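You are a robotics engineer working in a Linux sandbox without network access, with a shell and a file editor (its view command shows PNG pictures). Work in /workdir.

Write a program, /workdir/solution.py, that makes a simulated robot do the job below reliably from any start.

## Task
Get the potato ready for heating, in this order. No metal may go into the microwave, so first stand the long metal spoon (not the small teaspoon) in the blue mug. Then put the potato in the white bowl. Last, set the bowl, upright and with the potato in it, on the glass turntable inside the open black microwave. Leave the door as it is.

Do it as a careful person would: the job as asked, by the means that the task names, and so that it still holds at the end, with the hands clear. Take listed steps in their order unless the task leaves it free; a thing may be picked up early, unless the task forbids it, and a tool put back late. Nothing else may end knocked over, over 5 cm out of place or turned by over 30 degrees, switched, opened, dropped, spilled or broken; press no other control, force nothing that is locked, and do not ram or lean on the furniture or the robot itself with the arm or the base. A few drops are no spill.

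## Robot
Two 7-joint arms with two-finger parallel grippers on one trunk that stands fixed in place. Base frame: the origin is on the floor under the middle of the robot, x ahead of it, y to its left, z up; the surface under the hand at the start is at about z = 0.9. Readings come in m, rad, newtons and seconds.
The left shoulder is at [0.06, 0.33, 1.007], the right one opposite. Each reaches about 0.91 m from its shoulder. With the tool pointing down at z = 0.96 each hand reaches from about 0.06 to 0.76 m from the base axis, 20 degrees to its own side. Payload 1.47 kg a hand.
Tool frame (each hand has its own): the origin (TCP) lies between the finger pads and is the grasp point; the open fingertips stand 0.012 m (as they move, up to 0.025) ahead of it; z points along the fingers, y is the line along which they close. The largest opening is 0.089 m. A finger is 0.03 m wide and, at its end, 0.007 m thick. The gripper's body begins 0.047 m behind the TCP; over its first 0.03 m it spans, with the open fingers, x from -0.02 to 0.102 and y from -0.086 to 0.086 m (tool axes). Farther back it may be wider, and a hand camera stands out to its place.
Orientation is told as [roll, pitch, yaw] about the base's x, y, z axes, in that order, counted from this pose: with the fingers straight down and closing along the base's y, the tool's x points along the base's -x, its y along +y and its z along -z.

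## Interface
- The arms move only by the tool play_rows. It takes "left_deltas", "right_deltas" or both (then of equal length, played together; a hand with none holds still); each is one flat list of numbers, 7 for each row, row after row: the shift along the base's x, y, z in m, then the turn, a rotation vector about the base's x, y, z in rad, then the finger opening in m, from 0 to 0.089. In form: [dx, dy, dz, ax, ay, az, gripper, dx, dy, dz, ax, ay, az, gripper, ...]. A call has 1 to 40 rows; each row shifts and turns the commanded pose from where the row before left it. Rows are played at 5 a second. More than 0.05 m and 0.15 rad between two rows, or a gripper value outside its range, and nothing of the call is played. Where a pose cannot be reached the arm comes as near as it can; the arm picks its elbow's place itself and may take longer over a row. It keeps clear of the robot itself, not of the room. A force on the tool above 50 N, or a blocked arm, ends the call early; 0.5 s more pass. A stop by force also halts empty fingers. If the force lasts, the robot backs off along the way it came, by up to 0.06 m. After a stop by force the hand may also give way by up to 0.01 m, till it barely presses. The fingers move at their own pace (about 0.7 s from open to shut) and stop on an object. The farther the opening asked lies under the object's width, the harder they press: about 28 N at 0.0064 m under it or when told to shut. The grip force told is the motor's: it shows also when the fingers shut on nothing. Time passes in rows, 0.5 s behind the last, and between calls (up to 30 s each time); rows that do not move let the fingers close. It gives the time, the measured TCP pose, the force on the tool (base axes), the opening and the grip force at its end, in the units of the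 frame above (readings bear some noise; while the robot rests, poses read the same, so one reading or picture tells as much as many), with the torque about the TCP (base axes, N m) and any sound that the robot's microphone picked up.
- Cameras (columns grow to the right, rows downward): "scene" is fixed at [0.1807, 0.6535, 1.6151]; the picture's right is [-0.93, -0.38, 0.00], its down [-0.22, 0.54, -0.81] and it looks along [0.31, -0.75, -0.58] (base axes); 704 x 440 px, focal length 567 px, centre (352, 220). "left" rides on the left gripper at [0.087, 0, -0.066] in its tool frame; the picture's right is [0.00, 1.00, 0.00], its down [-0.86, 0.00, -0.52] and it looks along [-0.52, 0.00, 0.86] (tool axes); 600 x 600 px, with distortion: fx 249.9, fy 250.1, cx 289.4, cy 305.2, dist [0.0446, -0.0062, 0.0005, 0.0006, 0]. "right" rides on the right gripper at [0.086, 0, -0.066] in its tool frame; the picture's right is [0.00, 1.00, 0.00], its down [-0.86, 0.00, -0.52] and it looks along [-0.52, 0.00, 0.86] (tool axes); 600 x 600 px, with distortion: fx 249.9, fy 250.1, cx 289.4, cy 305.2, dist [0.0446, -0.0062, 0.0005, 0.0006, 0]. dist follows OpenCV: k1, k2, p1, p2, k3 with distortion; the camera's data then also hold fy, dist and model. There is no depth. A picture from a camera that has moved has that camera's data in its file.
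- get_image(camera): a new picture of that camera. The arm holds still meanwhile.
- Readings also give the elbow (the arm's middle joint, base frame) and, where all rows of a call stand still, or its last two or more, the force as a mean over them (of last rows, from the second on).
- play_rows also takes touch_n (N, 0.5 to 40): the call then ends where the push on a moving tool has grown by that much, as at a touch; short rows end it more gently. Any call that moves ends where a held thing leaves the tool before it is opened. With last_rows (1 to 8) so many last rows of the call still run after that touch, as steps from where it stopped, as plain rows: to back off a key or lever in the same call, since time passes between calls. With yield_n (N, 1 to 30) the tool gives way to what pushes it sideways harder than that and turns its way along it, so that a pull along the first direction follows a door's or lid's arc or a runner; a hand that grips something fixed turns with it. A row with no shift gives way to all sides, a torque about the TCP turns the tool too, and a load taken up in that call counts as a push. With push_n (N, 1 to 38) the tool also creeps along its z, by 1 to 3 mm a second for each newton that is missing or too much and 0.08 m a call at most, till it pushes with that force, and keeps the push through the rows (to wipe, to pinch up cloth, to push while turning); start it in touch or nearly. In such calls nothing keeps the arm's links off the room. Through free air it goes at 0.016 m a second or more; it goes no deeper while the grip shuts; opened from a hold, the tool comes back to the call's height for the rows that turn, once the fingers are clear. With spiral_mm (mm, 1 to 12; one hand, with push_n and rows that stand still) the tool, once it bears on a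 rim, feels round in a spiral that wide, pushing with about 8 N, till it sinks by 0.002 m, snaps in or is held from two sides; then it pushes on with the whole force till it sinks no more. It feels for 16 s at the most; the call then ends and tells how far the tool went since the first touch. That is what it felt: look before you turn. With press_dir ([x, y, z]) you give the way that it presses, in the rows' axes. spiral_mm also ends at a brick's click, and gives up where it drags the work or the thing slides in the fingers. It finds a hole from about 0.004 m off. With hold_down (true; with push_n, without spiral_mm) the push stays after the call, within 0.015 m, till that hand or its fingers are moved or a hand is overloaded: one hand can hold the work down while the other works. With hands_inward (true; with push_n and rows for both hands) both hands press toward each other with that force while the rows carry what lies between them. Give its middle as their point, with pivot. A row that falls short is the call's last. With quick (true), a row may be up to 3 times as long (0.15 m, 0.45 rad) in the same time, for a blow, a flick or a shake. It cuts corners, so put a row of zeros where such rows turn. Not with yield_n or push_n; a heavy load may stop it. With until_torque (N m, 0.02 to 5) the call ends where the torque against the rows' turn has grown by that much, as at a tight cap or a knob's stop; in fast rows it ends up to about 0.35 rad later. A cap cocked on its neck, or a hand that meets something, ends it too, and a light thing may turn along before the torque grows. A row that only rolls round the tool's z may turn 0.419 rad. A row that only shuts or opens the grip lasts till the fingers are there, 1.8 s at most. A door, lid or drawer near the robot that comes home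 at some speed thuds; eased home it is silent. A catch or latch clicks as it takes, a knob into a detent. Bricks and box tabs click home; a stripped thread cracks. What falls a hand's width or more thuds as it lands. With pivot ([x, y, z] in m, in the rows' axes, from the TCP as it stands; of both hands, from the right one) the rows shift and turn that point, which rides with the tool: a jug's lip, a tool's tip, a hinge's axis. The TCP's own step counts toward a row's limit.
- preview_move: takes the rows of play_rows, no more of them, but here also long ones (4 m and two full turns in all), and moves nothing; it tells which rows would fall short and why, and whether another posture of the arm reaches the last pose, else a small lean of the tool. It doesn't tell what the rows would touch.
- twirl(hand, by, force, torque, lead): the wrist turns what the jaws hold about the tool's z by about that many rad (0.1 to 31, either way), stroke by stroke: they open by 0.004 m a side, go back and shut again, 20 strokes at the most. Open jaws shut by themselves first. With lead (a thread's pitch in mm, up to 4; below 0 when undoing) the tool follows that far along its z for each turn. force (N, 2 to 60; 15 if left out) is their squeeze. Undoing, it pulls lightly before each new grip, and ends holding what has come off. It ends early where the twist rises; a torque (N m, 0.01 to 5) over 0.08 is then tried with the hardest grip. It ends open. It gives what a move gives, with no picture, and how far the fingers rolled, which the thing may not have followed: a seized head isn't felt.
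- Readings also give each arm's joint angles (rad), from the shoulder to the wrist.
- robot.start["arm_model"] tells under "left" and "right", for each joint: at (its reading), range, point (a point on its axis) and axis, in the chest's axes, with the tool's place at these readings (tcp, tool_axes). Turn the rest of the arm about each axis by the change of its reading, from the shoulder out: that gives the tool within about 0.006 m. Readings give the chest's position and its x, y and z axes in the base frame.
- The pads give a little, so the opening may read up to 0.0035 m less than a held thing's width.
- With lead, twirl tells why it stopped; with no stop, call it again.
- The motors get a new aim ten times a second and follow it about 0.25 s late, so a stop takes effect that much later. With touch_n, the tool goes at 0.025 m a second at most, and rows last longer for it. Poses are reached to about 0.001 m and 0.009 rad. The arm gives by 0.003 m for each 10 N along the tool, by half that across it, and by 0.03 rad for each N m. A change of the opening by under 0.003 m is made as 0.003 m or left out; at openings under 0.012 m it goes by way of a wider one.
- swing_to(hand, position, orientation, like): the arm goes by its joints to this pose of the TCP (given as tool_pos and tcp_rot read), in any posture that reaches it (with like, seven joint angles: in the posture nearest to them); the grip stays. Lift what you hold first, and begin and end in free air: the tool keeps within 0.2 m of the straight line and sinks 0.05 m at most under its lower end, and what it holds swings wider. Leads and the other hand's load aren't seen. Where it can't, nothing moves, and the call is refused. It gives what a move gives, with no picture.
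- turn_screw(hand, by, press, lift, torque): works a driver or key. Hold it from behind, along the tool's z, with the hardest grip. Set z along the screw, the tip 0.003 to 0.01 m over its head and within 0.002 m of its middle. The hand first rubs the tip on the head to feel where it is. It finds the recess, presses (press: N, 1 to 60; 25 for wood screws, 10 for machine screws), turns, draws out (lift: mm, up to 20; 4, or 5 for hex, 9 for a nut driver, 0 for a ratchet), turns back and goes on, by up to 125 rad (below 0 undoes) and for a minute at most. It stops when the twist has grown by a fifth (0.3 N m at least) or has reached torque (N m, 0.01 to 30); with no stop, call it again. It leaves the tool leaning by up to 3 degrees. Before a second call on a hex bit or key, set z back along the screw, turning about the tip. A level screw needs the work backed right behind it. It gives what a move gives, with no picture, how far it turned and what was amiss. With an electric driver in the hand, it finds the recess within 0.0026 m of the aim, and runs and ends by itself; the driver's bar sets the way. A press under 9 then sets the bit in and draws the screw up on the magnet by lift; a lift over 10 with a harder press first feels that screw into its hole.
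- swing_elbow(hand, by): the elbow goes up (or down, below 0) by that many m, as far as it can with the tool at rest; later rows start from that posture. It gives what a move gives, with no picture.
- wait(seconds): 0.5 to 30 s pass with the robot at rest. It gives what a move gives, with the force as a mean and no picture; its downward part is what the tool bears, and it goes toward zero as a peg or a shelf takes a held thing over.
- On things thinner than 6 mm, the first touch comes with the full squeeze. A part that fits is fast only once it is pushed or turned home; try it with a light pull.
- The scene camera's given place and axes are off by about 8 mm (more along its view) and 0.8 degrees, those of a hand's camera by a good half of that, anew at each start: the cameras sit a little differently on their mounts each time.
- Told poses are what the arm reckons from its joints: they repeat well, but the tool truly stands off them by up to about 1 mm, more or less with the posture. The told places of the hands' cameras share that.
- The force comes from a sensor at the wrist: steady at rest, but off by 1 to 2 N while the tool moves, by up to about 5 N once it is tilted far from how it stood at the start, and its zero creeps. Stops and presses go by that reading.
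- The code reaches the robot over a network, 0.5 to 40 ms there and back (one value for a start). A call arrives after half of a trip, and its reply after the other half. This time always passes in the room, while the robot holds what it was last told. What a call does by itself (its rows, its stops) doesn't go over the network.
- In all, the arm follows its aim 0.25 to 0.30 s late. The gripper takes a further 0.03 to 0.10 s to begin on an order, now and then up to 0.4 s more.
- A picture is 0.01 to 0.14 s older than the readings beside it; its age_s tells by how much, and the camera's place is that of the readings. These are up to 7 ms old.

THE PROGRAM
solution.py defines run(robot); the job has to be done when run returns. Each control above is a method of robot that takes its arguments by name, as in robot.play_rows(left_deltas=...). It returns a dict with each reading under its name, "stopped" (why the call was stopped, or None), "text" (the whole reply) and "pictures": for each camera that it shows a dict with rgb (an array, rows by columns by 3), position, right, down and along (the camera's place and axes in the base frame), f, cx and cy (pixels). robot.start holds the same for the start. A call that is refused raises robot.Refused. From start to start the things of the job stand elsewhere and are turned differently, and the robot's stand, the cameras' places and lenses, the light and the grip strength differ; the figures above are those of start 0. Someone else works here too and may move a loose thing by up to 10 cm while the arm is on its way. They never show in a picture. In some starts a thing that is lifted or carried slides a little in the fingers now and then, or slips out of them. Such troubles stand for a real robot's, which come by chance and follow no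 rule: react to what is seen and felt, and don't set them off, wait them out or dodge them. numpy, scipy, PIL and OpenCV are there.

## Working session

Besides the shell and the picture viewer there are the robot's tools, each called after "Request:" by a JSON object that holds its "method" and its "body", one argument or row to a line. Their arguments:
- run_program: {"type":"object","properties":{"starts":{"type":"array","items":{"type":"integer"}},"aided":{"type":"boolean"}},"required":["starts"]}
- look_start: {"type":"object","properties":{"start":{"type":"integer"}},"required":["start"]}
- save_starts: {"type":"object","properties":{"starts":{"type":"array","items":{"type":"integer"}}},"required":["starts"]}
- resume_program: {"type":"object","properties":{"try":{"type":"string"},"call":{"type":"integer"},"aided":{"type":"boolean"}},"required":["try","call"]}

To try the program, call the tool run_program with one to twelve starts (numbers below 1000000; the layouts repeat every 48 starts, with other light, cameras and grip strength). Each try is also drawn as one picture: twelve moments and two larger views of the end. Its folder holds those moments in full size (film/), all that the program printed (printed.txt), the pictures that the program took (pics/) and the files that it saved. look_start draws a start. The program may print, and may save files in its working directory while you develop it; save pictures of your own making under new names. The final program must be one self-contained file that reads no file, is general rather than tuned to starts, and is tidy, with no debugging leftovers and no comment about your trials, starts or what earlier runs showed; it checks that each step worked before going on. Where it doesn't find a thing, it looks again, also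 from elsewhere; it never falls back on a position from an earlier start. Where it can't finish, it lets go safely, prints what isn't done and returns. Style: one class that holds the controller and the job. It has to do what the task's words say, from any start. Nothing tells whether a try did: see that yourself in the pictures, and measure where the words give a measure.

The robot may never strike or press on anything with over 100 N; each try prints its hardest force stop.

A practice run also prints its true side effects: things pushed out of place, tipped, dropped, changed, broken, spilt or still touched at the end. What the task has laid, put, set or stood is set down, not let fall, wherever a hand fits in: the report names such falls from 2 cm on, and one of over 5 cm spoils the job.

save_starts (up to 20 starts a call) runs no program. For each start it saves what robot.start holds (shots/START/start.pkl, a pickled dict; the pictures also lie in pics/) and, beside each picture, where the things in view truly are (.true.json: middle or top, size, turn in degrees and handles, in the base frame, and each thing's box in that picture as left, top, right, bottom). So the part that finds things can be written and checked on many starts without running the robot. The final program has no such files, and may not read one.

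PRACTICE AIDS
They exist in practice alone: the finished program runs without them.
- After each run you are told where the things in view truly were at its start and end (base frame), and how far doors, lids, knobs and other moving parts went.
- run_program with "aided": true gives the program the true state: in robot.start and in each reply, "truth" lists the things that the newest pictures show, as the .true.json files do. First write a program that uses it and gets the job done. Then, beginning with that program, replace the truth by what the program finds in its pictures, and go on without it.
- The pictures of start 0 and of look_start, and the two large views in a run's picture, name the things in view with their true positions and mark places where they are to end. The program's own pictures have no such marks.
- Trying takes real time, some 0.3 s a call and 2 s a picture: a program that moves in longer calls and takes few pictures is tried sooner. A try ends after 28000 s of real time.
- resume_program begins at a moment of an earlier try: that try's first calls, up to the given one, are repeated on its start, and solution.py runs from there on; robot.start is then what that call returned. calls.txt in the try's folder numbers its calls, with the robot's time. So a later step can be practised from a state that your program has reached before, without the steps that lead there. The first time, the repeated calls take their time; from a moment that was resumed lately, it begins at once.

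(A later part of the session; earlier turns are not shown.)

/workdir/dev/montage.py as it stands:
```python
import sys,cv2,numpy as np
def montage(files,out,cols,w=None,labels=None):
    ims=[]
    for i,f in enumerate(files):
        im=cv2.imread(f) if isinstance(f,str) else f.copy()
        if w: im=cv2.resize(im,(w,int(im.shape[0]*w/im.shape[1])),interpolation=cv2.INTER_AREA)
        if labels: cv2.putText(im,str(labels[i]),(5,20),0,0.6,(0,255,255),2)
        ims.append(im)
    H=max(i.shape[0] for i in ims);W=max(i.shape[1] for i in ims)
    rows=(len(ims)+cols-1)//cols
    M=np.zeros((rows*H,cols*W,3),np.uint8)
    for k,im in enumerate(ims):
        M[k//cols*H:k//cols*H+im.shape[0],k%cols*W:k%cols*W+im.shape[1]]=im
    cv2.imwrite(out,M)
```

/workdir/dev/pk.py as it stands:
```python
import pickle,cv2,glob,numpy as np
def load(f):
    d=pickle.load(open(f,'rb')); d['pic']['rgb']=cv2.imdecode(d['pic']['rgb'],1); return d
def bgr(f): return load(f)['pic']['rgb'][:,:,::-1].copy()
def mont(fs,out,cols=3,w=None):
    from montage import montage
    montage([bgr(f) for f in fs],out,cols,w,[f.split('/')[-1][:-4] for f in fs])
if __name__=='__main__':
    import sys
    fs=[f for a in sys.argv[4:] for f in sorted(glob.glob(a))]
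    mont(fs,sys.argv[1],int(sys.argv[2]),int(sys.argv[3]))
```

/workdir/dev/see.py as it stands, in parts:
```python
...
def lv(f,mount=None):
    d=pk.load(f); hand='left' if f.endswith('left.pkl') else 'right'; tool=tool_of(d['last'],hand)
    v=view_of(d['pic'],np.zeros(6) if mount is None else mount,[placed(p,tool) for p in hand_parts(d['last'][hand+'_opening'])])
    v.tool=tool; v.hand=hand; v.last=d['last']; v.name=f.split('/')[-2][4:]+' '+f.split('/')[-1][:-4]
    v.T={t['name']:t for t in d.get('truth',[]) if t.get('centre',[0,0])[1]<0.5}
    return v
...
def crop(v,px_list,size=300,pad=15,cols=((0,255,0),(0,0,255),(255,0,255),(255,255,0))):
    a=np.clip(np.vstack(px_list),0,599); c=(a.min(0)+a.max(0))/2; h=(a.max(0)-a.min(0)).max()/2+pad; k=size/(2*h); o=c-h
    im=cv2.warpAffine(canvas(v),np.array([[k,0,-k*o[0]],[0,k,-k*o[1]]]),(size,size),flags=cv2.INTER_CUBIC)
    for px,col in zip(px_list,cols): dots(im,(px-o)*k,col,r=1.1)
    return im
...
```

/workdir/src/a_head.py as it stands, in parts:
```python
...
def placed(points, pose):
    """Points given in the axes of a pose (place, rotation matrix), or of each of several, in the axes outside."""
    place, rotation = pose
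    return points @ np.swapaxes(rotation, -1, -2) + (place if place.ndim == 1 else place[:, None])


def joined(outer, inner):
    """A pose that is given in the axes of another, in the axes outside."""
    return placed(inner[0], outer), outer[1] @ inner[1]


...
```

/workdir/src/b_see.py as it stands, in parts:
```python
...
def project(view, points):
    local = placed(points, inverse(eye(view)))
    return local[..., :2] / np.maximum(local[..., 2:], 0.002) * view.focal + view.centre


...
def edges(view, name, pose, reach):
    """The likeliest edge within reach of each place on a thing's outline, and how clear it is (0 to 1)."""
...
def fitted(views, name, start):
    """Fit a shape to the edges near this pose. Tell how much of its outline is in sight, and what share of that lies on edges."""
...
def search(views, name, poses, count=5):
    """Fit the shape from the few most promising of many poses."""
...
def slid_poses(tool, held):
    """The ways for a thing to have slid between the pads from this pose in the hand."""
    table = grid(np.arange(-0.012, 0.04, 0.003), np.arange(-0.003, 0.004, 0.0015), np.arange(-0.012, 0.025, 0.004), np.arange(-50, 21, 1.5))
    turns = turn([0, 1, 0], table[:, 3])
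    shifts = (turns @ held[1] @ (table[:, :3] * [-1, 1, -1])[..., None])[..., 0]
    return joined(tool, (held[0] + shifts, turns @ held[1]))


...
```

Request:
{"method": "run_program", "body": {
  "starts": [16,18,19,20,21,22,23,24,25,26],
  "aided": true
}}

```text
start 16: the program ran to its end; ended at 239 s after 134 calls; force stops 0; side effects: none; picture: runs/019_start16/film.png
truly, at the start (base frame, m): spoon middle [0.475, -0.014, 0.959], turned -81.0 degrees; mug middle [0.347, 0.085, 0.947], turned 90.0 degrees; potato middle [0.246, -0.049, 0.926], turned 93.0 degrees; cereal bowl middle [0.48, -0.07, 0.934], turned -90.0 degrees; microwave cavity top [0.873, -0.23, 0.965], turned -106.0 degrees; microwave door middle [0.611, 0.062, 1.042], turned to 100.0 degrees (shut 0.0, open 100.0); bun top middle [0.601, 0.35, 0.95]; beef patty middle [0.601, 0.347, 0.928]; thaw by time key middle [0.652, -0.393, 1.101], slid to -0.0 (shut 0.0, open 0.001); bun base middle [0.599, 0.35, 0.914]; popcorn key middle [0.654, -0.389, 1.081], slid to -0.0 (shut 0.0, open 0.001); burger plate middle [0.6, 0.35, 0.91], turned -90.0 degrees; mixed vegetables key middle [0.654, -0.389, 1.065], slid to -0.0 (shut 0.0, open 0.001); ten min key middle [0.654, -0.388, 1.046], slid to -0.0 (shut 0.0, open 0.001); cook power key middle [0.648, -0.409, 1.031], slid to -0.0 (shut 0.0, open 0.001)
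truly, at the end (base frame, m): spoon middle [0.334, 0.091, 0.982], turned -60.0 degrees; mug middle [0.347, 0.085, 0.947], turned 90.0 degrees; potato middle [0.874, -0.228, 1.0], turned 106.0 degrees; cereal bowl middle [0.869, -0.227, 0.999], turned -149.0 degrees; microwave door middle [0.611, 0.062, 1.042], turned to 100.0 degrees (shut 0.0, open 100.0)
truly, parts that move: microwave door turns from 0 (shut) to 100 (open) degrees: 100 at the start, 100 to 100 on the way, 100 at the end; thaw by time key slides from 0 (shut) to 1 (open) mm: -0 at the start, -0 to -0 on the way, -0 at the end; popcorn key slides from 0 (shut) to 1 (open) mm: -0 at the start, -0 to -0 on the way, -0 at the end; mixed vegetables key slides from 0 (shut) to 1 (open) mm: -0 at the start, -0 to -0 on the way, -0 at the end; ten min key slides from 0 (shut) to 1 (open) mm: -0 at the start, -0 to -0 on the way, -0 at the end; cook power key slides from 0 (shut) to 1 (open) mm: -0 at the start, -0 to -0 on the way, -0 at the end; weight down key slides from 0 (shut) to 1 (open) mm: -0 at the start, -0 to -0 on the way, -0 at the end; burger carton lid turns from 0 (shut) to 150 (open) degrees: -0 at the start, -0 to -0 on the way, -0 at the end
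Done: the spoon stands in the mug, and the bowl with the potato on the turntable.

start 18: the program ran to its end; ended at 191 s after 92 calls; force stops 0; side effects: none; picture: runs/019_start18/film.png
truly, at the start (base frame, m): spoon middle [0.525, 0.036, 0.959], turned -81.0 degrees; mug middle [0.289, 0.053, 0.947], turned 75.0 degrees; potato middle [0.343, -0.101, 0.926], turned 157.0 degrees; cereal bowl middle [0.53, -0.02, 0.934], turned -90.0 degrees; microwave cavity top [0.923, -0.18, 0.965], turned -106.0 degrees; microwave door middle [0.661, 0.112, 1.042], turned to 100.0 degrees (shut 0.0, open 100.0); thaw by time key middle [0.702, -0.344, 1.101], slid to -0.0 (shut 0.0, open 0.001); thaw by weight key middle [0.693, -0.374, 1.101], slid to -0.0 (shut 0.0, open 0.001); popcorn key middle [0.704, -0.339, 1.081], slid to -0.0 (shut 0.0, open 0.001); baked potato key middle [0.698, -0.359, 1.081], slid to -0.0 (shut 0.0, open 0.001); pizza key middle [0.692, -0.379, 1.081], slid to -0.0 (shut 0.0, open 0.001)
truly, at the end (base frame, m): spoon middle [0.278, 0.062, 0.982], turned -76.0 degrees; mug middle [0.289, 0.053, 0.947], turned 75.0 degrees; potato middle [0.921, -0.178, 0.999], turned 124.0 degrees; cereal bowl middle [0.92, -0.18, 0.999], turned -134.0 degrees; microwave door middle [0.661, 0.112, 1.042], turned to 100.0 degrees (shut 0.0, open 100.0)
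truly, parts that move: microwave door turns from 0 (shut) to 100 (open) degrees: 100 at the start, 100 to 100 on the way, 100 at the end; thaw by time key slides from 0 (shut) to 1 (open) mm: -0 at the start, -0 to -0 on the way, -0 at the end; thaw by weight key slides from 0 (shut) to 1 (open) mm: -0 at the start, -0 to -0 on the way, -0 at the end; popcorn key slides from 0 (shut) to 1 (open) mm: -0 at the start, -0 to -0 on the way, -0 at the end; baked potato key slides from 0 (shut) to 1 (open) mm: -0 at the start, -0 to -0 on the way, -0 at the end; pizza key slides from 0 (shut) to 1 (open) mm: -0 at the start, -0 to -0 on the way, -0 at the end; mixed vegetables key slides from 0 (shut) to 1 (open) mm: -0 at the start, -0 to -0 on the way, -0 at the end; hot drink key slides from 0 (shut) to 1 (open) mm: -0 at the start, -0 to -0 on the way, -0 at the end
Done: the spoon stands in the mug, and the bowl with the potato on the turntable.

start 19: the program ran to its end; ended at 214 s after 110 calls; force stops 0; side effects: none; picture: runs/019_start19/film.png
truly, at the start (base frame, m): spoon middle [0.525, -0.014, 0.959], turned -81.0 degrees; mug middle [0.344, 0.041, 0.947], turned 1.0 degrees; potato middle [0.491, -0.22, 0.926], turned -173.0 degrees; cereal bowl middle [0.53, -0.07, 0.934], turned -90.0 degrees; microwave cavity top [0.923, -0.23, 0.965], turned -106.0 degrees; microwave door middle [0.661, 0.062, 1.042], turned to 100.0 degrees (shut 0.0, open 100.0)
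truly, at the end (base frame, m): spoon middle [0.319, 0.067, 0.982], turned -73.0 degrees; mug middle [0.344, 0.041, 0.947], turned 1.0 degrees; potato middle [0.919, -0.229, 0.999], turned 106.0 degrees; cereal bowl middle [0.919, -0.228, 0.999], turned -149.0 degrees; microwave door middle [0.661, 0.062, 1.042], turned to 100.0 degrees (shut 0.0, open 100.0)
truly, parts that move: microwave door turns from 0 (shut) to 100 (open) degrees: 100 at the start, 100 to 100 on the way, 100 at the end; thaw by time key slides from 0 (shut) to 1 (open) mm: -0 at the start, -0 to -0 on the way, -0 at the end; popcorn key slides from 0 (shut) to 1 (open) mm: -0 at the start, -0 to -0 on the way, -0 at the end; thaw by weight key slides from 0 (shut) to 1 (open) mm: -0 at the start, -0 to -0 on the way, -0 at the end; baked potato key slides from 0 (shut) to 1 (open) mm: -0 at the start, -0 to -0 on the way, -0 at the end; mixed vegetables key slides from 0 (shut) to 1 (open) mm: -0 at the start, -0 to -0 on the way, -0 at the end; hot drink key slides from 0 (shut) to 1 (open) mm: -0 at the start, -0 to -0 on the way, -0 at the end; ten min key slides from 0 (shut) to 1 (open) mm: -0 at the start, -0 to -0 on the way, -0 at the end
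Done: the spoon stands in the mug, and the bowl with the potato on the turntable.

start 20: the program ran to its end; ended at 213 s after 105 calls; force stops 0; side effects: none; picture: runs/019_start20/film.png
truly, at the start (base frame, m): spoon middle [0.525, 0.036, 0.959], turned -81.0 degrees; mug middle [0.316, 0.177, 0.947], turned -164.0 degrees; potato middle [0.479, -0.158, 0.926], turned -157.0 degrees; cereal bowl middle [0.53, -0.02, 0.934], turned -90.0 degrees; microwave cavity top [0.923, -0.18, 0.965], turned -106.0 degrees; microwave wall switch middle [0.616, -0.489, 1.046], turned to 10.0 degrees (shut -10.0, open 10.0); thaw by weight key middle [0.694, -0.374, 1.101], slid to -0.0 (shut 0.0, open 0.001); thaw by time key middle [0.702, -0.343, 1.101], slid to -0.0 (shut 0.0, open 0.001); pizza key middle [0.692, -0.379, 1.081], slid to -0.0 (shut 0.0, open 0.001); baked potato key middle [0.698, -0.359, 1.081], slid to -0.0 (shut 0.0, open 0.001); microwave door middle [0.661, 0.112, 1.042], turned to 100.0 degrees (shut 0.0, open 100.0); ready meal key middle [0.692, -0.379, 1.065], slid to -0.0 (shut 0.0, open 0.001); popcorn key middle [0.704, -0.339, 1.081], slid to -0.0 (shut 0.0, open 0.001); hot drink key middle [0.698, -0.359, 1.065], slid to -0.0 (shut 0.0, open 0.001); mixed vegetables key middle [0.704, -0.339, 1.065], slid to -0.0 (shut 0.0, open 0.001); ten sec key middle [0.692, -0.379, 1.046], slid to -0.0 (shut 0.0, open 0.001)
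truly, at the end (base frame, m): spoon middle [0.325, 0.214, 0.988], turned -75.0 degrees; mug middle [0.316, 0.177, 0.947], turned -164.0 degrees; potato middle [0.92, -0.176, 0.999], turned 109.0 degrees; cereal bowl middle [0.92, -0.179, 0.999], turned -149.0 degrees; microwave door middle [0.661, 0.112, 1.042], turned to 100.0 degrees (shut 0.0, open 100.0)
truly, parts that move: microwave wall switch turns from -10 (shut) to 10 (open) degrees: 10 at the start, 10 to 10 on the way, 10 at the end; thaw by weight key slides from 0 (shut) to 1 (open) mm: -0 at the start, -0 to -0 on the way, -0 at the end; thaw by time key slides from 0 (shut) to 1 (open) mm: -0 at the start, -0 to -0 on the way, -0 at the end; pizza key slides from 0 (shut) to 1 (open) mm: -0 at the start, -0 to -0 on the way, -0 at the end; baked potato key slides from 0 (shut) to 1 (open) mm: -0 at the start, -0 to -0 on the way, -0 at the end; microwave door turns from 0 (shut) to 100 (open) degrees: 100 at the start, 100 to 100 on the way, 100 at the end; ready meal key slides from 0 (shut) to 1 (open) mm: -0 at the start, -0 to -0 on the way, -0 at the end; popcorn key slides from 0 (shut) to 1 (open) mm: -0 at the start, -0 to -0 on the way, -0 at the end
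Done: the spoon stands in the mug, and the bowl with the potato on the turntable.

start 21: the program ran to its end; ended at 195 s after 100 calls; force stops 0; side effects: none; picture: runs/019_start21/film.png
truly, at the start (base frame, m): spoon middle [0.525, -0.114, 0.959], turned -81.0 degrees; mug middle [0.312, -0.072, 0.947], turned 51.0 degrees; potato middle [0.351, -0.394, 0.926], turned 117.0 degrees; cereal bowl middle [0.53, -0.17, 0.934], turned -90.0 degrees; microwave cavity top [0.923, -0.33, 0.965], turned -106.0 degrees; microwave door middle [0.661, -0.038, 1.042], turned to 100.0 degrees (shut 0.0, open 100.0)
truly, at the end (base frame, m): spoon middle [0.294, -0.058, 0.984], turned -74.0 degrees; mug middle [0.312, -0.072, 0.947], turned 51.0 degrees; microwave door middle [0.661, -0.038, 1.042], turned to 100.0 degrees (shut 0.0, open 100.0)
truly, parts that move: microwave door turns from 0 (shut) to 100 (open) degrees: 100 at the start, 100 to 100 on the way, 100 at the end; thaw by time key slides from 0 (shut) to 1 (open) mm: -0 at the start, -0 to -0 on the way, -0 at the end; popcorn key slides from 0 (shut) to 1 (open) mm: -0 at the start, -0 to -0 on the way, -0 at the end; mixed vegetables key slides from 0 (shut) to 1 (open) mm: -0 at the start, -0 to -0 on the way, -0 at the end; ten min key slides from 0 (shut) to 1 (open) mm: -0 at the start, -0 to -0 on the way, -0 at the end; baked potato key slides from 0 (shut) to 1 (open) mm: -0 at the start, -0 to -0 on the way, -0 at the end; hot drink key slides from 0 (shut) to 1 (open) mm: -0 at the start, -0 to -0 on the way, -0 at the end; thaw by weight key slides from 0 (shut) to 1 (open) mm: -0 at the start, -0 to -0 on the way, -0 at the end
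Done: the spoon stands in the mug, and the bowl with the potato on the turntable.

start 22: the program ran to its end; ended at 225 s after 129 calls; force stops 0; side effects: none; picture: runs/019_start22/film.png
truly, at the start (base frame, m): spoon middle [0.475, -0.014, 0.959], turned -81.0 degrees; mug middle [0.333, 0.108, 0.947], turned 159.0 degrees; potato middle [0.287, -0.069, 0.926], turned 67.0 degrees; cereal bowl middle [0.48, -0.07, 0.934], turned -90.0 degrees; microwave cavity top [0.873, -0.23, 0.965], turned -106.0 degrees; microwave door middle [0.611, 0.062, 1.042], turned to 100.0 degrees (shut 0.0, open 100.0); thaw by time key middle [0.652, -0.394, 1.101], slid to -0.0 (shut 0.0, open 0.001); popcorn key middle [0.654, -0.389, 1.081], slid to -0.0 (shut 0.0, open 0.001); thaw by weight key middle [0.643, -0.424, 1.101], slid to -0.0 (shut 0.0, open 0.001); baked potato key middle [0.648, -0.409, 1.081], slid to -0.0 (shut 0.0, open 0.001); mixed vegetables key middle [0.654, -0.389, 1.065], slid to -0.0 (shut 0.0, open 0.001); hot drink key middle [0.648, -0.409, 1.065], slid to -0.0 (shut 0.0, open 0.001); pizza key middle [0.642, -0.429, 1.081], slid to -0.0 (shut 0.0, open 0.001); ten min key middle [0.654, -0.389, 1.046], slid to -0.0 (shut 0.0, open 0.001); ready meal key middle [0.642, -0.429, 1.065], slid to -0.0 (shut 0.0, open 0.001); one min key middle [0.648, -0.409, 1.046], slid to -0.0 (shut 0.0, open 0.001)
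truly, at the end (base frame, m): spoon middle [0.326, 0.113, 0.983], turned -28.0 degrees; mug middle [0.333, 0.108, 0.947], turned 159.0 degrees; potato middle [0.865, -0.228, 0.999], turned -71.0 degrees; cereal bowl middle [0.867, -0.228, 0.999], turned -150.0 degrees; microwave door middle [0.611, 0.062, 1.042], turned to 100.0 degrees (shut 0.0, open 100.0)
truly, parts that move: microwave door turns from 0 (shut) to 100 (open) degrees: 100 at the start, 100 to 100 on the way, 100 at the end; thaw by time key slides from 0 (shut) to 1 (open) mm: -0 at the start, -0 to -0 on the way, -0 at the end; popcorn key slides from 0 (shut) to 1 (open) mm: -0 at the start, -0 to -0 on the way, -0 at the end; thaw by weight key slides from 0 (shut) to 1 (open) mm: -0 at the start, -0 to -0 on the way, -0 at the end; baked potato key slides from 0 (shut) to 1 (open) mm: -0 at the start, -0 to -0 on the way, -0 at the end; mixed vegetables key slides from 0 (shut) to 1 (open) mm: -0 at the start, -0 to -0 on the way, -0 at the end; hot drink key slides from 0 (shut) to 1 (open) mm: -0 at the start, -0 to -0 on the way, -0 at the end; pizza key slides from 0 (shut) to 1 (open) mm: -0 at the start, -0 to -0 on the way, -0 at the end
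Done: the spoon stands in the mug, and the bowl with the potato on the turntable.

start 23: the program ran to its end; ended at 206 s after 107 calls; force stops 0; side effects: none; picture: runs/019_start23/film.png
truly, at the start (base frame, m): spoon middle [0.475, -0.164, 0.959], turned -81.0 degrees; mug middle [0.256, -0.11, 0.947], turned 160.0 degrees; potato middle [0.291, -0.39, 0.926], turned -161.0 degrees; cereal bowl middle [0.48, -0.22, 0.934], turned -90.0 degrees; microwave cavity top [0.873, -0.38, 0.965], turned -106.0 degrees; cheese slice middle [0.545, 0.39, 0.909]; cheese saucer middle [0.545, 0.39, 0.91], turned -90.0 degrees; bun top middle [0.601, 0.2, 0.95]; beef patty middle [0.601, 0.197, 0.928]; bun base middle [0.599, 0.2, 0.914]; burger plate middle [0.6, 0.2, 0.91], turned -90.0 degrees; mug middle [0.54, 0.72, 0.947], turned 70.0 degrees; lid middle [0.74, 0.6, 1.101], turned -85.0 degrees
truly, at the end (base frame, m): spoon middle [0.266, -0.09, 0.983], turned -73.0 degrees; mug middle [0.256, -0.11, 0.947], turned 160.0 degrees; microwave door middle [0.611, -0.088, 1.042], turned to 100.0 degrees (shut 0.0, open 100.0)
truly, parts that move: thaw by time key slides from 0 (shut) to 1 (open) mm: -0 at the start, -0 to -0 on the way, -0 at the end; popcorn key slides from 0 (shut) to 1 (open) mm: -0 at the start, -0 to -0 on the way, -0 at the end; baked potato key slides from 0 (shut) to 1 (open) mm: -0 at the start, -0 to -0 on the way, -0 at the end; mixed vegetables key slides from 0 (shut) to 1 (open) mm: -0 at the start, -0 to -0 on the way, -0 at the end; hot drink key slides from 0 (shut) to 1 (open) mm: -0 at the start, -0 to -0 on the way, -0 at the end; ten min key slides from 0 (shut) to 1 (open) mm: -0 at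 the start, -0 to -0 on the way, -0 at the end; one min key slides from 0 (shut) to 1 (open) mm: -0 at the start, -0 to -0 on the way, -0 at the end; microwave door turns from 0 (shut) to 100 (open) degrees: 100 at the start, 100 to 100 on the way, 100 at the end
Done: the spoon stands in the mug, and the bowl with the potato on the turntable.

start 24: the program ran to its end; ended at 238 s after 134 calls; force stops 0; side effects: none; picture: runs/019_start24/film.png
truly, at the start (base frame, m): spoon middle [0.475, 0.036, 0.959], turned -81.0 degrees; mug middle [0.313, 0.06, 0.947], turned 166.0 degrees; potato middle [0.308, -0.282, 0.926], turned -100.0 degrees; cereal bowl middle [0.48, -0.02, 0.934], turned -90.0 degrees; microwave cavity top [0.873, -0.18, 0.965], turned -106.0 degrees; microwave door middle [0.611, 0.112, 1.042], turned to 100.0 degrees (shut 0.0, open 100.0); bun top middle [0.601, 0.4, 0.95]; beef patty middle [0.601, 0.397, 0.928]; phone charger middle [0.816, 0.012, 1.186], turned -16.0 degrees
truly, at the end (base frame, m): spoon middle [0.322, 0.081, 0.983], turned -73.0 degrees; mug middle [0.313, 0.06, 0.947], turned 166.0 degrees; potato middle [0.868, -0.177, 0.999], turned -69.0 degrees; cereal bowl middle [0.869, -0.178, 0.999], turned -148.0 degrees; microwave door middle [0.611, 0.112, 1.042], turned to 100.0 degrees (shut 0.0, open 100.0)
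truly, parts that move: microwave door turns from 0 (shut) to 100 (open) degrees: 100 at the start, 100 to 100 on the way, 100 at the end; thaw by time key slides from 0 (shut) to 1 (open) mm: -0 at the start, -0 to -0 on the way, -0 at the end; thaw by weight key slides from 0 (shut) to 1 (open) mm: -0 at the start, -0 to -0 on the way, -0 at the end; popcorn key slides from 0 (shut) to 1 (open) mm: -0 at the start, -0 to -0 on the way, -0 at the end; baked potato key slides from 0 (shut) to 1 (open) mm: -0 at the start, -0 to -0 on the way, -0 at the end; mixed vegetables key slides from 0 (shut) to 1 (open) mm: -0 at the start, -0 to -0 on the way, -0 at the end; pizza key slides from 0 (shut) to 1 (open) mm: -0 at the start, -0 to -0 on the way, -0 at the end; hot drink key slides from 0 (shut) to 1 (open) mm: -0 at the start, -0 to -0 on the way, -0 at the end
Done: the spoon stands in the mug, and the bowl with the potato on the turntable.

start 25: the program ran to its end; ended at 219 s after 122 calls; force stops 0; side effects: none; picture: runs/019_start25/film.png
truly, at the start (base frame, m): spoon middle [0.475, -0.014, 0.959], turned -81.0 degrees; mug middle [0.341, 0.043, 0.947], turned -98.0 degrees; potato middle [0.309, -0.129, 0.926], turned 18.0 degrees; cereal bowl middle [0.48, -0.07, 0.934], turned -90.0 degrees; microwave cavity top [0.873, -0.23, 0.965], turned -106.0 degrees; microwave door middle [0.611, 0.062, 1.042], turned to 100.0 degrees (shut 0.0, open 100.0)
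truly, at the end (base frame, m): spoon middle [0.331, 0.086, 0.984], turned -60.0 degrees; mug middle [0.341, 0.043, 0.947], turned -98.0 degrees; potato middle [0.868, -0.227, 0.999], turned -73.0 degrees; cereal bowl middle [0.869, -0.229, 0.999], turned -150.0 degrees; microwave door middle [0.611, 0.062, 1.042], turned to 100.0 degrees (shut 0.0, open 100.0)
truly, parts that move: microwave door turns from 0 (shut) to 100 (open) degrees: 100 at the start, 100 to 100 on the way, 100 at the end; thaw by time key slides from 0 (shut) to 1 (open) mm: -0 at the start, -0 to -0 on the way, -0 at the end; popcorn key slides from 0 (shut) to 1 (open) mm: -0 at the start, -0 to -0 on the way, -0 at the end; thaw by weight key slides from 0 (shut) to 1 (open) mm: -0 at the start, -0 to -0 on the way, -0 at the end; baked potato key slides from 0 (shut) to 1 (open) mm: -0 at the start, -0 to -0 on the way, -0 at the end; mixed vegetables key slides from 0 (shut) to 1 (open) mm: -0 at the start, -0 to -0 on the way, -0 at the end; pizza key slides from 0 (shut) to 1 (open) mm: -0 at the start, -0 to -0 on the way, -0 at the end; hot drink key slides from 0 (shut) to 1 (open) mm: -0 at the start, -0 to -0 on the way, -0 at the end
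Done: the spoon stands in the mug, and the bowl with the potato on the turntable.

start 26: the program ran to its end; ended at 206 s after 106 calls; force stops 0; side effects: none; picture: runs/019_start26/film.png
truly, at the start (base frame, m): spoon middle [0.475, 0.036, 0.959], turned -81.0 degrees; mug middle [0.295, 0.161, 0.947], turned 47.0 degrees; potato middle [0.278, -0.071, 0.926], turned 24.0 degrees; cereal bowl middle [0.48, -0.02, 0.934], turned -90.0 degrees; microwave cavity top [0.873, -0.18, 0.965], turned -106.0 degrees; microwave door middle [0.611, 0.112, 1.042], turned to 100.0 degrees (shut 0.0, open 100.0)
truly, at the end (base frame, m): spoon middle [0.274, 0.18, 0.988], turned -75.0 degrees; mug middle [0.295, 0.161, 0.947], turned 47.0 degrees; potato middle [0.865, -0.177, 0.999], turned -69.0 degrees; cereal bowl middle [0.867, -0.178, 0.999], turned -149.0 degrees; microwave door middle [0.611, 0.112, 1.042], turned to 100.0 degrees (shut 0.0, open 100.0)
truly, parts that move: microwave door turns from 0 (shut) to 100 (open) degrees: 100 at the start, 100 to 100 on the way, 100 at the end; thaw by time key slides from 0 (shut) to 1 (open) mm: -0 at the start, -0 to -0 on the way, -0 at the end; popcorn key slides from 0 (shut) to 1 (open) mm: -0 at the start, -0 to -0 on the way, -0 at the end; thaw by weight key slides from 0 (shut) to 1 (open) mm: -0 at the start, -0 to -0 on the way, -0 at the end; baked potato key slides from 0 (shut) to 1 (open) mm: -0 at the start, -0 to -0 on the way, -0 at the end; mixed vegetables key slides from 0 (shut) to 1 (open) mm: -0 at the start, -0 to -0 on the way, -0 at the end; pizza key slides from 0 (shut) to 1 (open) mm: -0 at the start, -0 to -0 on the way, -0 at the end; hot drink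 key slides from 0 (shut) to 1 (open) mm: -0 at the start, -0 to -0 on the way, -0 at the end
Done: the spoon stands in the mug, and the bowl with the potato on the turntable.
```

```bash
cd /workdir; cp solution.py /workdir/solution_dev_019.py; python3 dev/sum.py 'runs/019_*'; for s in 10 ; do grep -h "TRUTH bowl" runs/018_start$s/log.txt | tail -1; done;  for s in 21 23; do grep -h -E "TRUTH (bowl|potato)" runs/019_start$s/log.txt | tail -2; done; echo; for d in runs/019_*; do echo ${d#runs/019_} $(grep -E "TRUTH (mug|bowl|potato)" $d/log.txt | awk '{printf "%s@%d ", substr($3,1,1), $1}'); done
```

```text
16 .S.P.B.C. b:4mm 0.83>0.50 m:2mm 0.66>0.28 p:6mm 0.78>0.47 s:2mm 0.73>0.51 held ['0.64=2', '0.71=51', '0.65=3', '0.63=10'] 238.3s
18 .S.P.B.C. b:3mm 0.73>0.25 m:2mm 0.72>0.31 p:5mm 0.69>0.42 s:2mm 0.75>0.48 held ['0.77=1', '0.66=1'] 191.0s
19 .S.P.B.C. b:4mm 0.79>0.41 m:2mm 0.71>0.31 p:17mm 0.71>0.80 s:4mm 0.70>0.46 held ['0.72=2', '0.70=1'] 213.6s
20 .S.P.B.C. b:2mm 0.81>0.66 m:2mm 0.75>0.32 p:3mm 0.80>0.75 s:2mm 0.76>0.18 held ['0.84=1', '0.69=1'] 212.7s
21 .S.P.B.C. b:2mm 0.74>0.44 m:1mm 0.69>0.28 p:4mm 0.80>0.58 s:2mm 0.73>0.54 held ['0.80=2', '0.52=1'] 195.2s
22 .S.P.B.C. b:2mm 0.79>0.35 m:2mm 0.76>0.29 p:6mm 0.74>0.37 s:2mm 0.71>0.11 held ['0.72=3', '0.65=42', '0.65=3', '0.57=6'] 225.0s
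23 .S.P.B.C. b:3mm 0.79>0.32 m:1mm 0.75>0.37 p:6mm 0.75>0.45 s:4mm 0.64>0.45 held ['0.75=1', '0.73=0'] 206.3s
24 .S.P.B.C. b:3mm 0.79>0.58 m:3mm 0.71>0.31 p:4mm 0.85>0.58 s:3mm 0.69>0.44 held ['0.68=2', '0.50=3', '0.66=3', '0.71=4'] 237.8s
25 .S.P.B.C. b:2mm 0.72>0.18 m:1mm 0.74>0.35 p:7mm 0.69>0.46 s:4mm 0.67>0.46 held ['0.71=1', '0.55=2'] 219.3s
26 .S.P.B.C. b:2mm 0.70>0.65 m:2mm 0.67>0.34 p:4mm 0.70>0.47 s:4mm 0.75>0.38 held ['0.83=3', '0.69=2'] 205.4s
 192.5    TRUTH bowl [ 0.918 -0.327  0.999] -148.0 0
 189.8    TRUTH potato [ 0.92  -0.327  0.999] 122.0 0
 189.8    TRUTH bowl [ 0.918 -0.328  0.999] -133.0 0
 200.9    TRUTH potato [ 0.868 -0.379  0.999] 108.0 0
 200.9    TRUTH bowl [ 0.868 -0.38   0.999] -150.0 0

start16 m@21 p@21 b@21 p@122 p@128 p@140 p@195 b@195 p@233 b@233
start18 m@16 p@16 b@16 p@98 p@104 p@161 b@161 p@185 b@185
start19 m@18 p@18 b@18 p@104 p@110 p@120 p@176 b@176 p@208 b@208
start20 m@30 p@30 b@30 p@112 p@118 p@182 b@182 p@207 b@207
start21 m@20 p@20 b@20 p@102 p@108 p@166 b@166 p@189 b@189
start22 m@18 p@18 b@18 p@109 p@115 p@126 p@181 b@181 p@219 b@219
start23 m@30 p@30 b@30 p@113 p@119 p@177 b@177 p@200 b@200
start24 m@17 p@17 b@17 p@119 p@125 p@192 b@192 p@216 b@216
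start25 m@19 p@19 b@19 p@103 p@109 p@119 p@174 b@174 p@213 b@213
start26 m@17 p@17 b@17 p@101 p@107 p@176 b@176 p@200 b@200
```

```bash
cd /workdir && for s in 16 22 24; do echo == $s; sed -n '/gripped spoon/,/release spoon/p' runs/019_start$s/log.txt | grep -vE "find (bowl|potato)|left$" | cut -c1-140; done
```

```text
== 16
  54.8 gripped spoon p=[0.4665, 0.0378, 0.9945] F=[-0.3, -0.4, 0.2] o=0.012
  56.8 look p08 standspoon right
  56.8    TRUTH spoon [ 0.476 -0.014  1.022] -80.0 56
  56.8   find held 0.64 tip moved [-44.   0.  67.] e=2
  62.3 plan 91 ((120, 0), 0.0241) cpu 0.8
  62.3 look p09 watch right
  62.3    TRUTH spoon [0.34  0.08  1.149] -62.0 85
  62.3   find mug True 0.79/1.98 other 0.24/1.70 e=0.7 a=-2
  62.3   find held 0.71 tip moved [ 42.  -3. -52.] e=51
  68.4 look p11 standspoon right
  68.4    TRUTH spoon [0.318 0.111 1.101] 125.0 101
  73.1 plan 80 ((120, 0), 0.0241) cpu 0.7
  73.1 look p12 watch right
  73.1    TRUTH spoon [0.314 0.122 1.139] 127.0 93
  73.1   find mug True 0.72/1.41 other 0.17/1.84 e=0.8 a=-2
  73.1   find held 0.65 tip moved [-47.   3.  52.] e=3
  79.0 plan 91 ((120, 0), 0.0241) cpu 0.8
  79.0 look p14 watch right
  79.0    TRUTH spoon [0.338 0.082 1.154] -60.0 84
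  79.0   find mug True 0.81/2.00 other 0.21/1.72 e=1.6 a=-2
  79.0   find held 0.63 tip moved [-2. -0.  9.] e=10
  84.4 look p16 standspoon right
  84.4    TRUTH spoon [0.341 0.081 1.117] -61.0 80
  90.7 look p17 watch right
  90.7    TRUTH spoon [0.329 0.101 0.994] -60.0 62
  90.7   find mug True 0.66/1.33 other 0.25/0.53 e=2.0 a=-2
  90.7 release spoon p=[0.32, 0.1174, 1.061] F=[0.3, -0.9, 0.8] o=0.0116
== 22
  48.3 gripped spoon p=[0.466, 0.0368, 0.9946] F=[-0.3, 0.0, 0.3] o=0.0119
  50.3 look p08 standspoon right
  50.3    TRUTH spoon [ 0.475 -0.02   1.028] -82.0 48
  50.3   find held 0.72 tip moved [-29.   1.  55.] e=3
  55.5 plan 73 ((105, 45), 0.021) cpu 0.6
  55.5 look p09 watch right
  55.5    TRUTH spoon [0.342 0.106 1.152] 4.0 89
  55.5   find mug True 0.81/1.48 other 0.20/1.02 e=0.5 a=1
  55.5   find held 0.65 tip moved [ 40.   5. -57.] e=42
  61.0 plan 61 ((105, 45), 0.021) cpu 0.5
  61.0 look p11 watch right
  61.0    TRUTH spoon [0.329 0.149 1.153] 82.0 105
  61.0   find mug None 0.65/1.00 other 0.29/0.70 e=0.5 a=1
  61.0   find held 0.65 tip moved [-40.  -5.  57.] e=3
  66.8 plan 72 ((105, 45), 0.021) cpu 0.6
  66.8 look p13 watch right
  66.8    TRUTH spoon [0.341 0.106 1.151] 0.0 89
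  66.8   find mug True 0.84/1.48 other 0.14/1.16 e=1.4 a=1
  66.8   find held 0.57 tip moved [ 1. -0.  3.] e=6
  72.1 look p15 standspoon right
  72.1    TRUTH spoon [0.341 0.105 1.112] 5.0 89
  78.0 STOP stopped in row 7 (right hand): the force on the tool changed [] p=[0.3116, 0.1031, 1.0697] F=[-0.3, 0.1, -0.6] o=0.0119
  78.0 look p16 watch right
  78.0    TRUTH spoon [0.33  0.109 0.996] -24.0 78
  78.0   find mug True 0.76/1.69 other 0.13/1.75 e=0.2 a=1
  78.0 release spoon p=[0.3116, 0.1031, 1.0697] F=[-0.3, 0.1, -0.6] o=0.0119
== 24
  49.7 gripped spoon p=[0.4657, 0.0852, 0.9915] F=[0.3, -0.7, 0.0] o=0.012
  51.7 look p08 standspoon right
  51.7    TRUTH spoon [0.474 0.028 1.034] -82.0 49
  51.7   find held 0.68 tip moved [-19.   2.  55.] e=2
  56.9 plan 109 ((105, 0), 0.025) cpu 0.6
  56.9 look p09 watch right
  56.9    TRUTH spoon [0.326 0.076 1.149] -61.0 87
  56.9   find mug True 0.83/1.34 other 0.31/1.11 e=3.0 a=-2
  56.9   find held 0.50 tip moved [-6. -0.  9.] e=3
  62.3 look p11 standspoon right
  62.3    TRUTH spoon [0.325 0.07  1.108] -74.0 84
  67.0 plan 110 ((105, 0), 0.025) cpu 0.6
  67.0 look p12 watch right
  67.0    TRUTH spoon [0.325 0.07  1.15 ] -73.0 84
  67.0   find mug True 0.85/1.45 other 0.12/1.72 e=2.8 a=-2
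  67.0   find held 0.66 tip moved [-0. -1. -0.] e=3
  72.6 look p14 standspoon right
  72.6    TRUTH spoon [0.326 0.07  1.107] -74.0 85
  77.3 plan 109 ((105, 0), 0.025) cpu 0.6
  77.3 look p15 watch right
  77.3    TRUTH spoon [0.326 0.07  1.15 ] -74.0 85
  77.3   find mug True 0.85/1.44 other 0.16/2.00 e=3.0 a=-2
  77.3   find held 0.71 tip moved [0. 0. 1.] e=4
  82.8 look p17 standspoon right
  82.8    TRUTH spoon [0.326 0.07  1.108] -78.0 84
  89.1 STOP stopped in row 7 (right hand): the force on the tool changed [] p=[0.316, 0.1077, 1.0609] F=[0.4, -1.4, -0.5] o=0.012
  89.1 look p18 watch right
  89.1    TRUTH spoon [0.322 0.087 0.994] -74.0 65
  89.1   find mug True 0.71/1.36 other 0.28/0.91 e=3.0 a=-2
  89.1 release spoon p=[0.316, 0.1077, 1.0609] F=[0.4, -1.4, -0.5] o=0.012
```

```bash
cd /workdir/dev && cat > v2.py <<'E'
from see import *
ims=[]
for f in sys.argv[2:]:
    f=glob.glob(f)[0]; d=pk.load(f); v=lv(f,d['mounts']['right']); h=d['held']
    stay=fitted([v],'held spoon',joined(v.tool,h.pose)); fits=search([v],'held spoon',slid_poses(v.tool,h.first_pose),10)
    best=max(fits,key=lambda x:x.share); print(v.name,round(stay.share,2),round(best.share,2))
    P=lambda fit:project(v,placed(fit.edges[0].points,fit.pose))
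    ims+= [crop(v,[P(stay),P(best)],400,45)]
montage(ims,sys.argv[1],4,400)
E
python3 v2.py /tmp/a.png ../runs/019_start16/p08* ../runs/019_start16/p09* ../runs/019_start16/p14* ../runs/019_start22/p09* ../runs/019_start24/p09* ../runs/019_start24/p11* ../runs/019_start24/p14* ../runs/019_start21/p09*
```

```text
start16 p08_standspoon_right 0.09 0.67
start16 p09_watch_right 0.47 0.7
start16 p14_watch_right 0.63 0.66
start22 p09_watch_right 0.54 0.69
start24 p09_watch_right 0.68 0.64
start24 p11_standspoon_right 0.37 0.49
start24 p14_standspoon_right 0.37 0.45
start21 p09_watch_right 0.57 0.58
```

View /tmp/a.png

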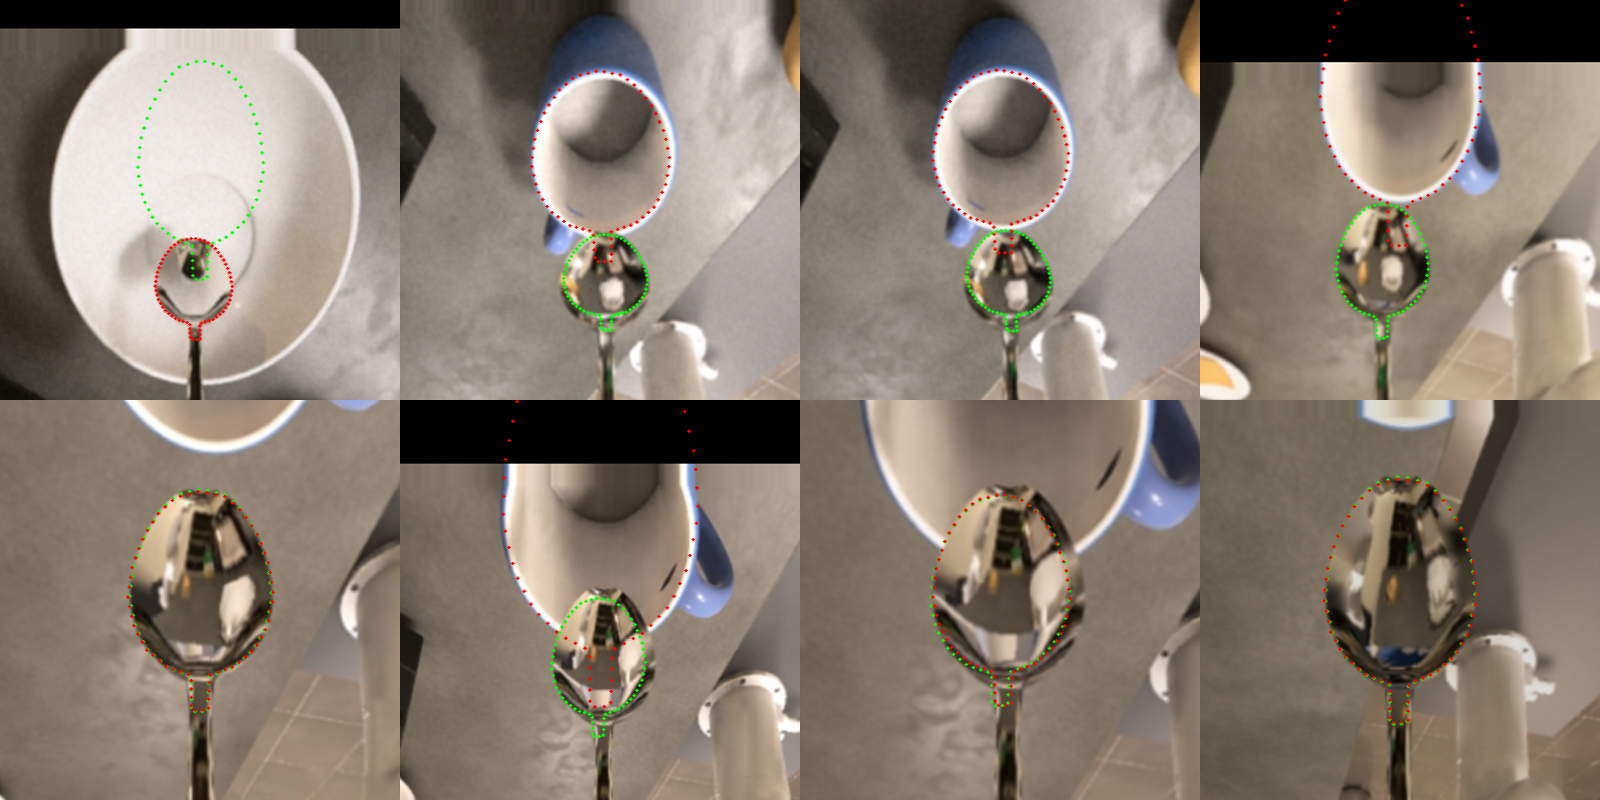

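```bash
cd /workdir && for d in runs/019_*; do awk -v d=${d#runs/019_} '/look p/{l=$3" "$4} /find (bowl|mug|potato)/{split($7,a,"/"); if (a[1]>0.6 || $4!="True" && $5!="0.00/0.00" && substr($5,6)>0.45) print d,l,$3,$4,$5,$7,$8}' $d/log.txt; done | head -40
```

```text
start19 p07 watch potato True 0.76/0.41 0.80/0.36 e=16.8
start20 p07 watch potato True 0.82/0.53 0.75/0.61 e=0.9
start20 p10 watch bowl None 0.77/0.19 0.66/0.12 e=0.3
start21 p10 watch potato None 0.61/1.00 0.35/1.00 e=4.4
start21 p19 watch mug None 0.64/0.97 0.23/0.86 e=0.6
start21 p21 watch mug None 0.58/0.94 0.20/0.83 e=0.6
start21 p25 watch mug None 0.66/0.84 0.27/0.77 e=0.5
start22 p12 watch mug None 0.65/1.00 0.29/0.70 e=0.5
start23 p10 watch potato False 0.38/1.00 0.45/1.00 e=6.2
start26 p01 getready bowl False 0.00/0.00 0.65/1.00 
start26 p10 watch potato None 0.46/0.75 0.37/0.72 e=4.0
start26 p13 watch mug None 0.61/0.84 0.24/1.50 e=1.1
start26 p17 watch mug None 0.66/0.98 0.12/1.31 e=0.8
```

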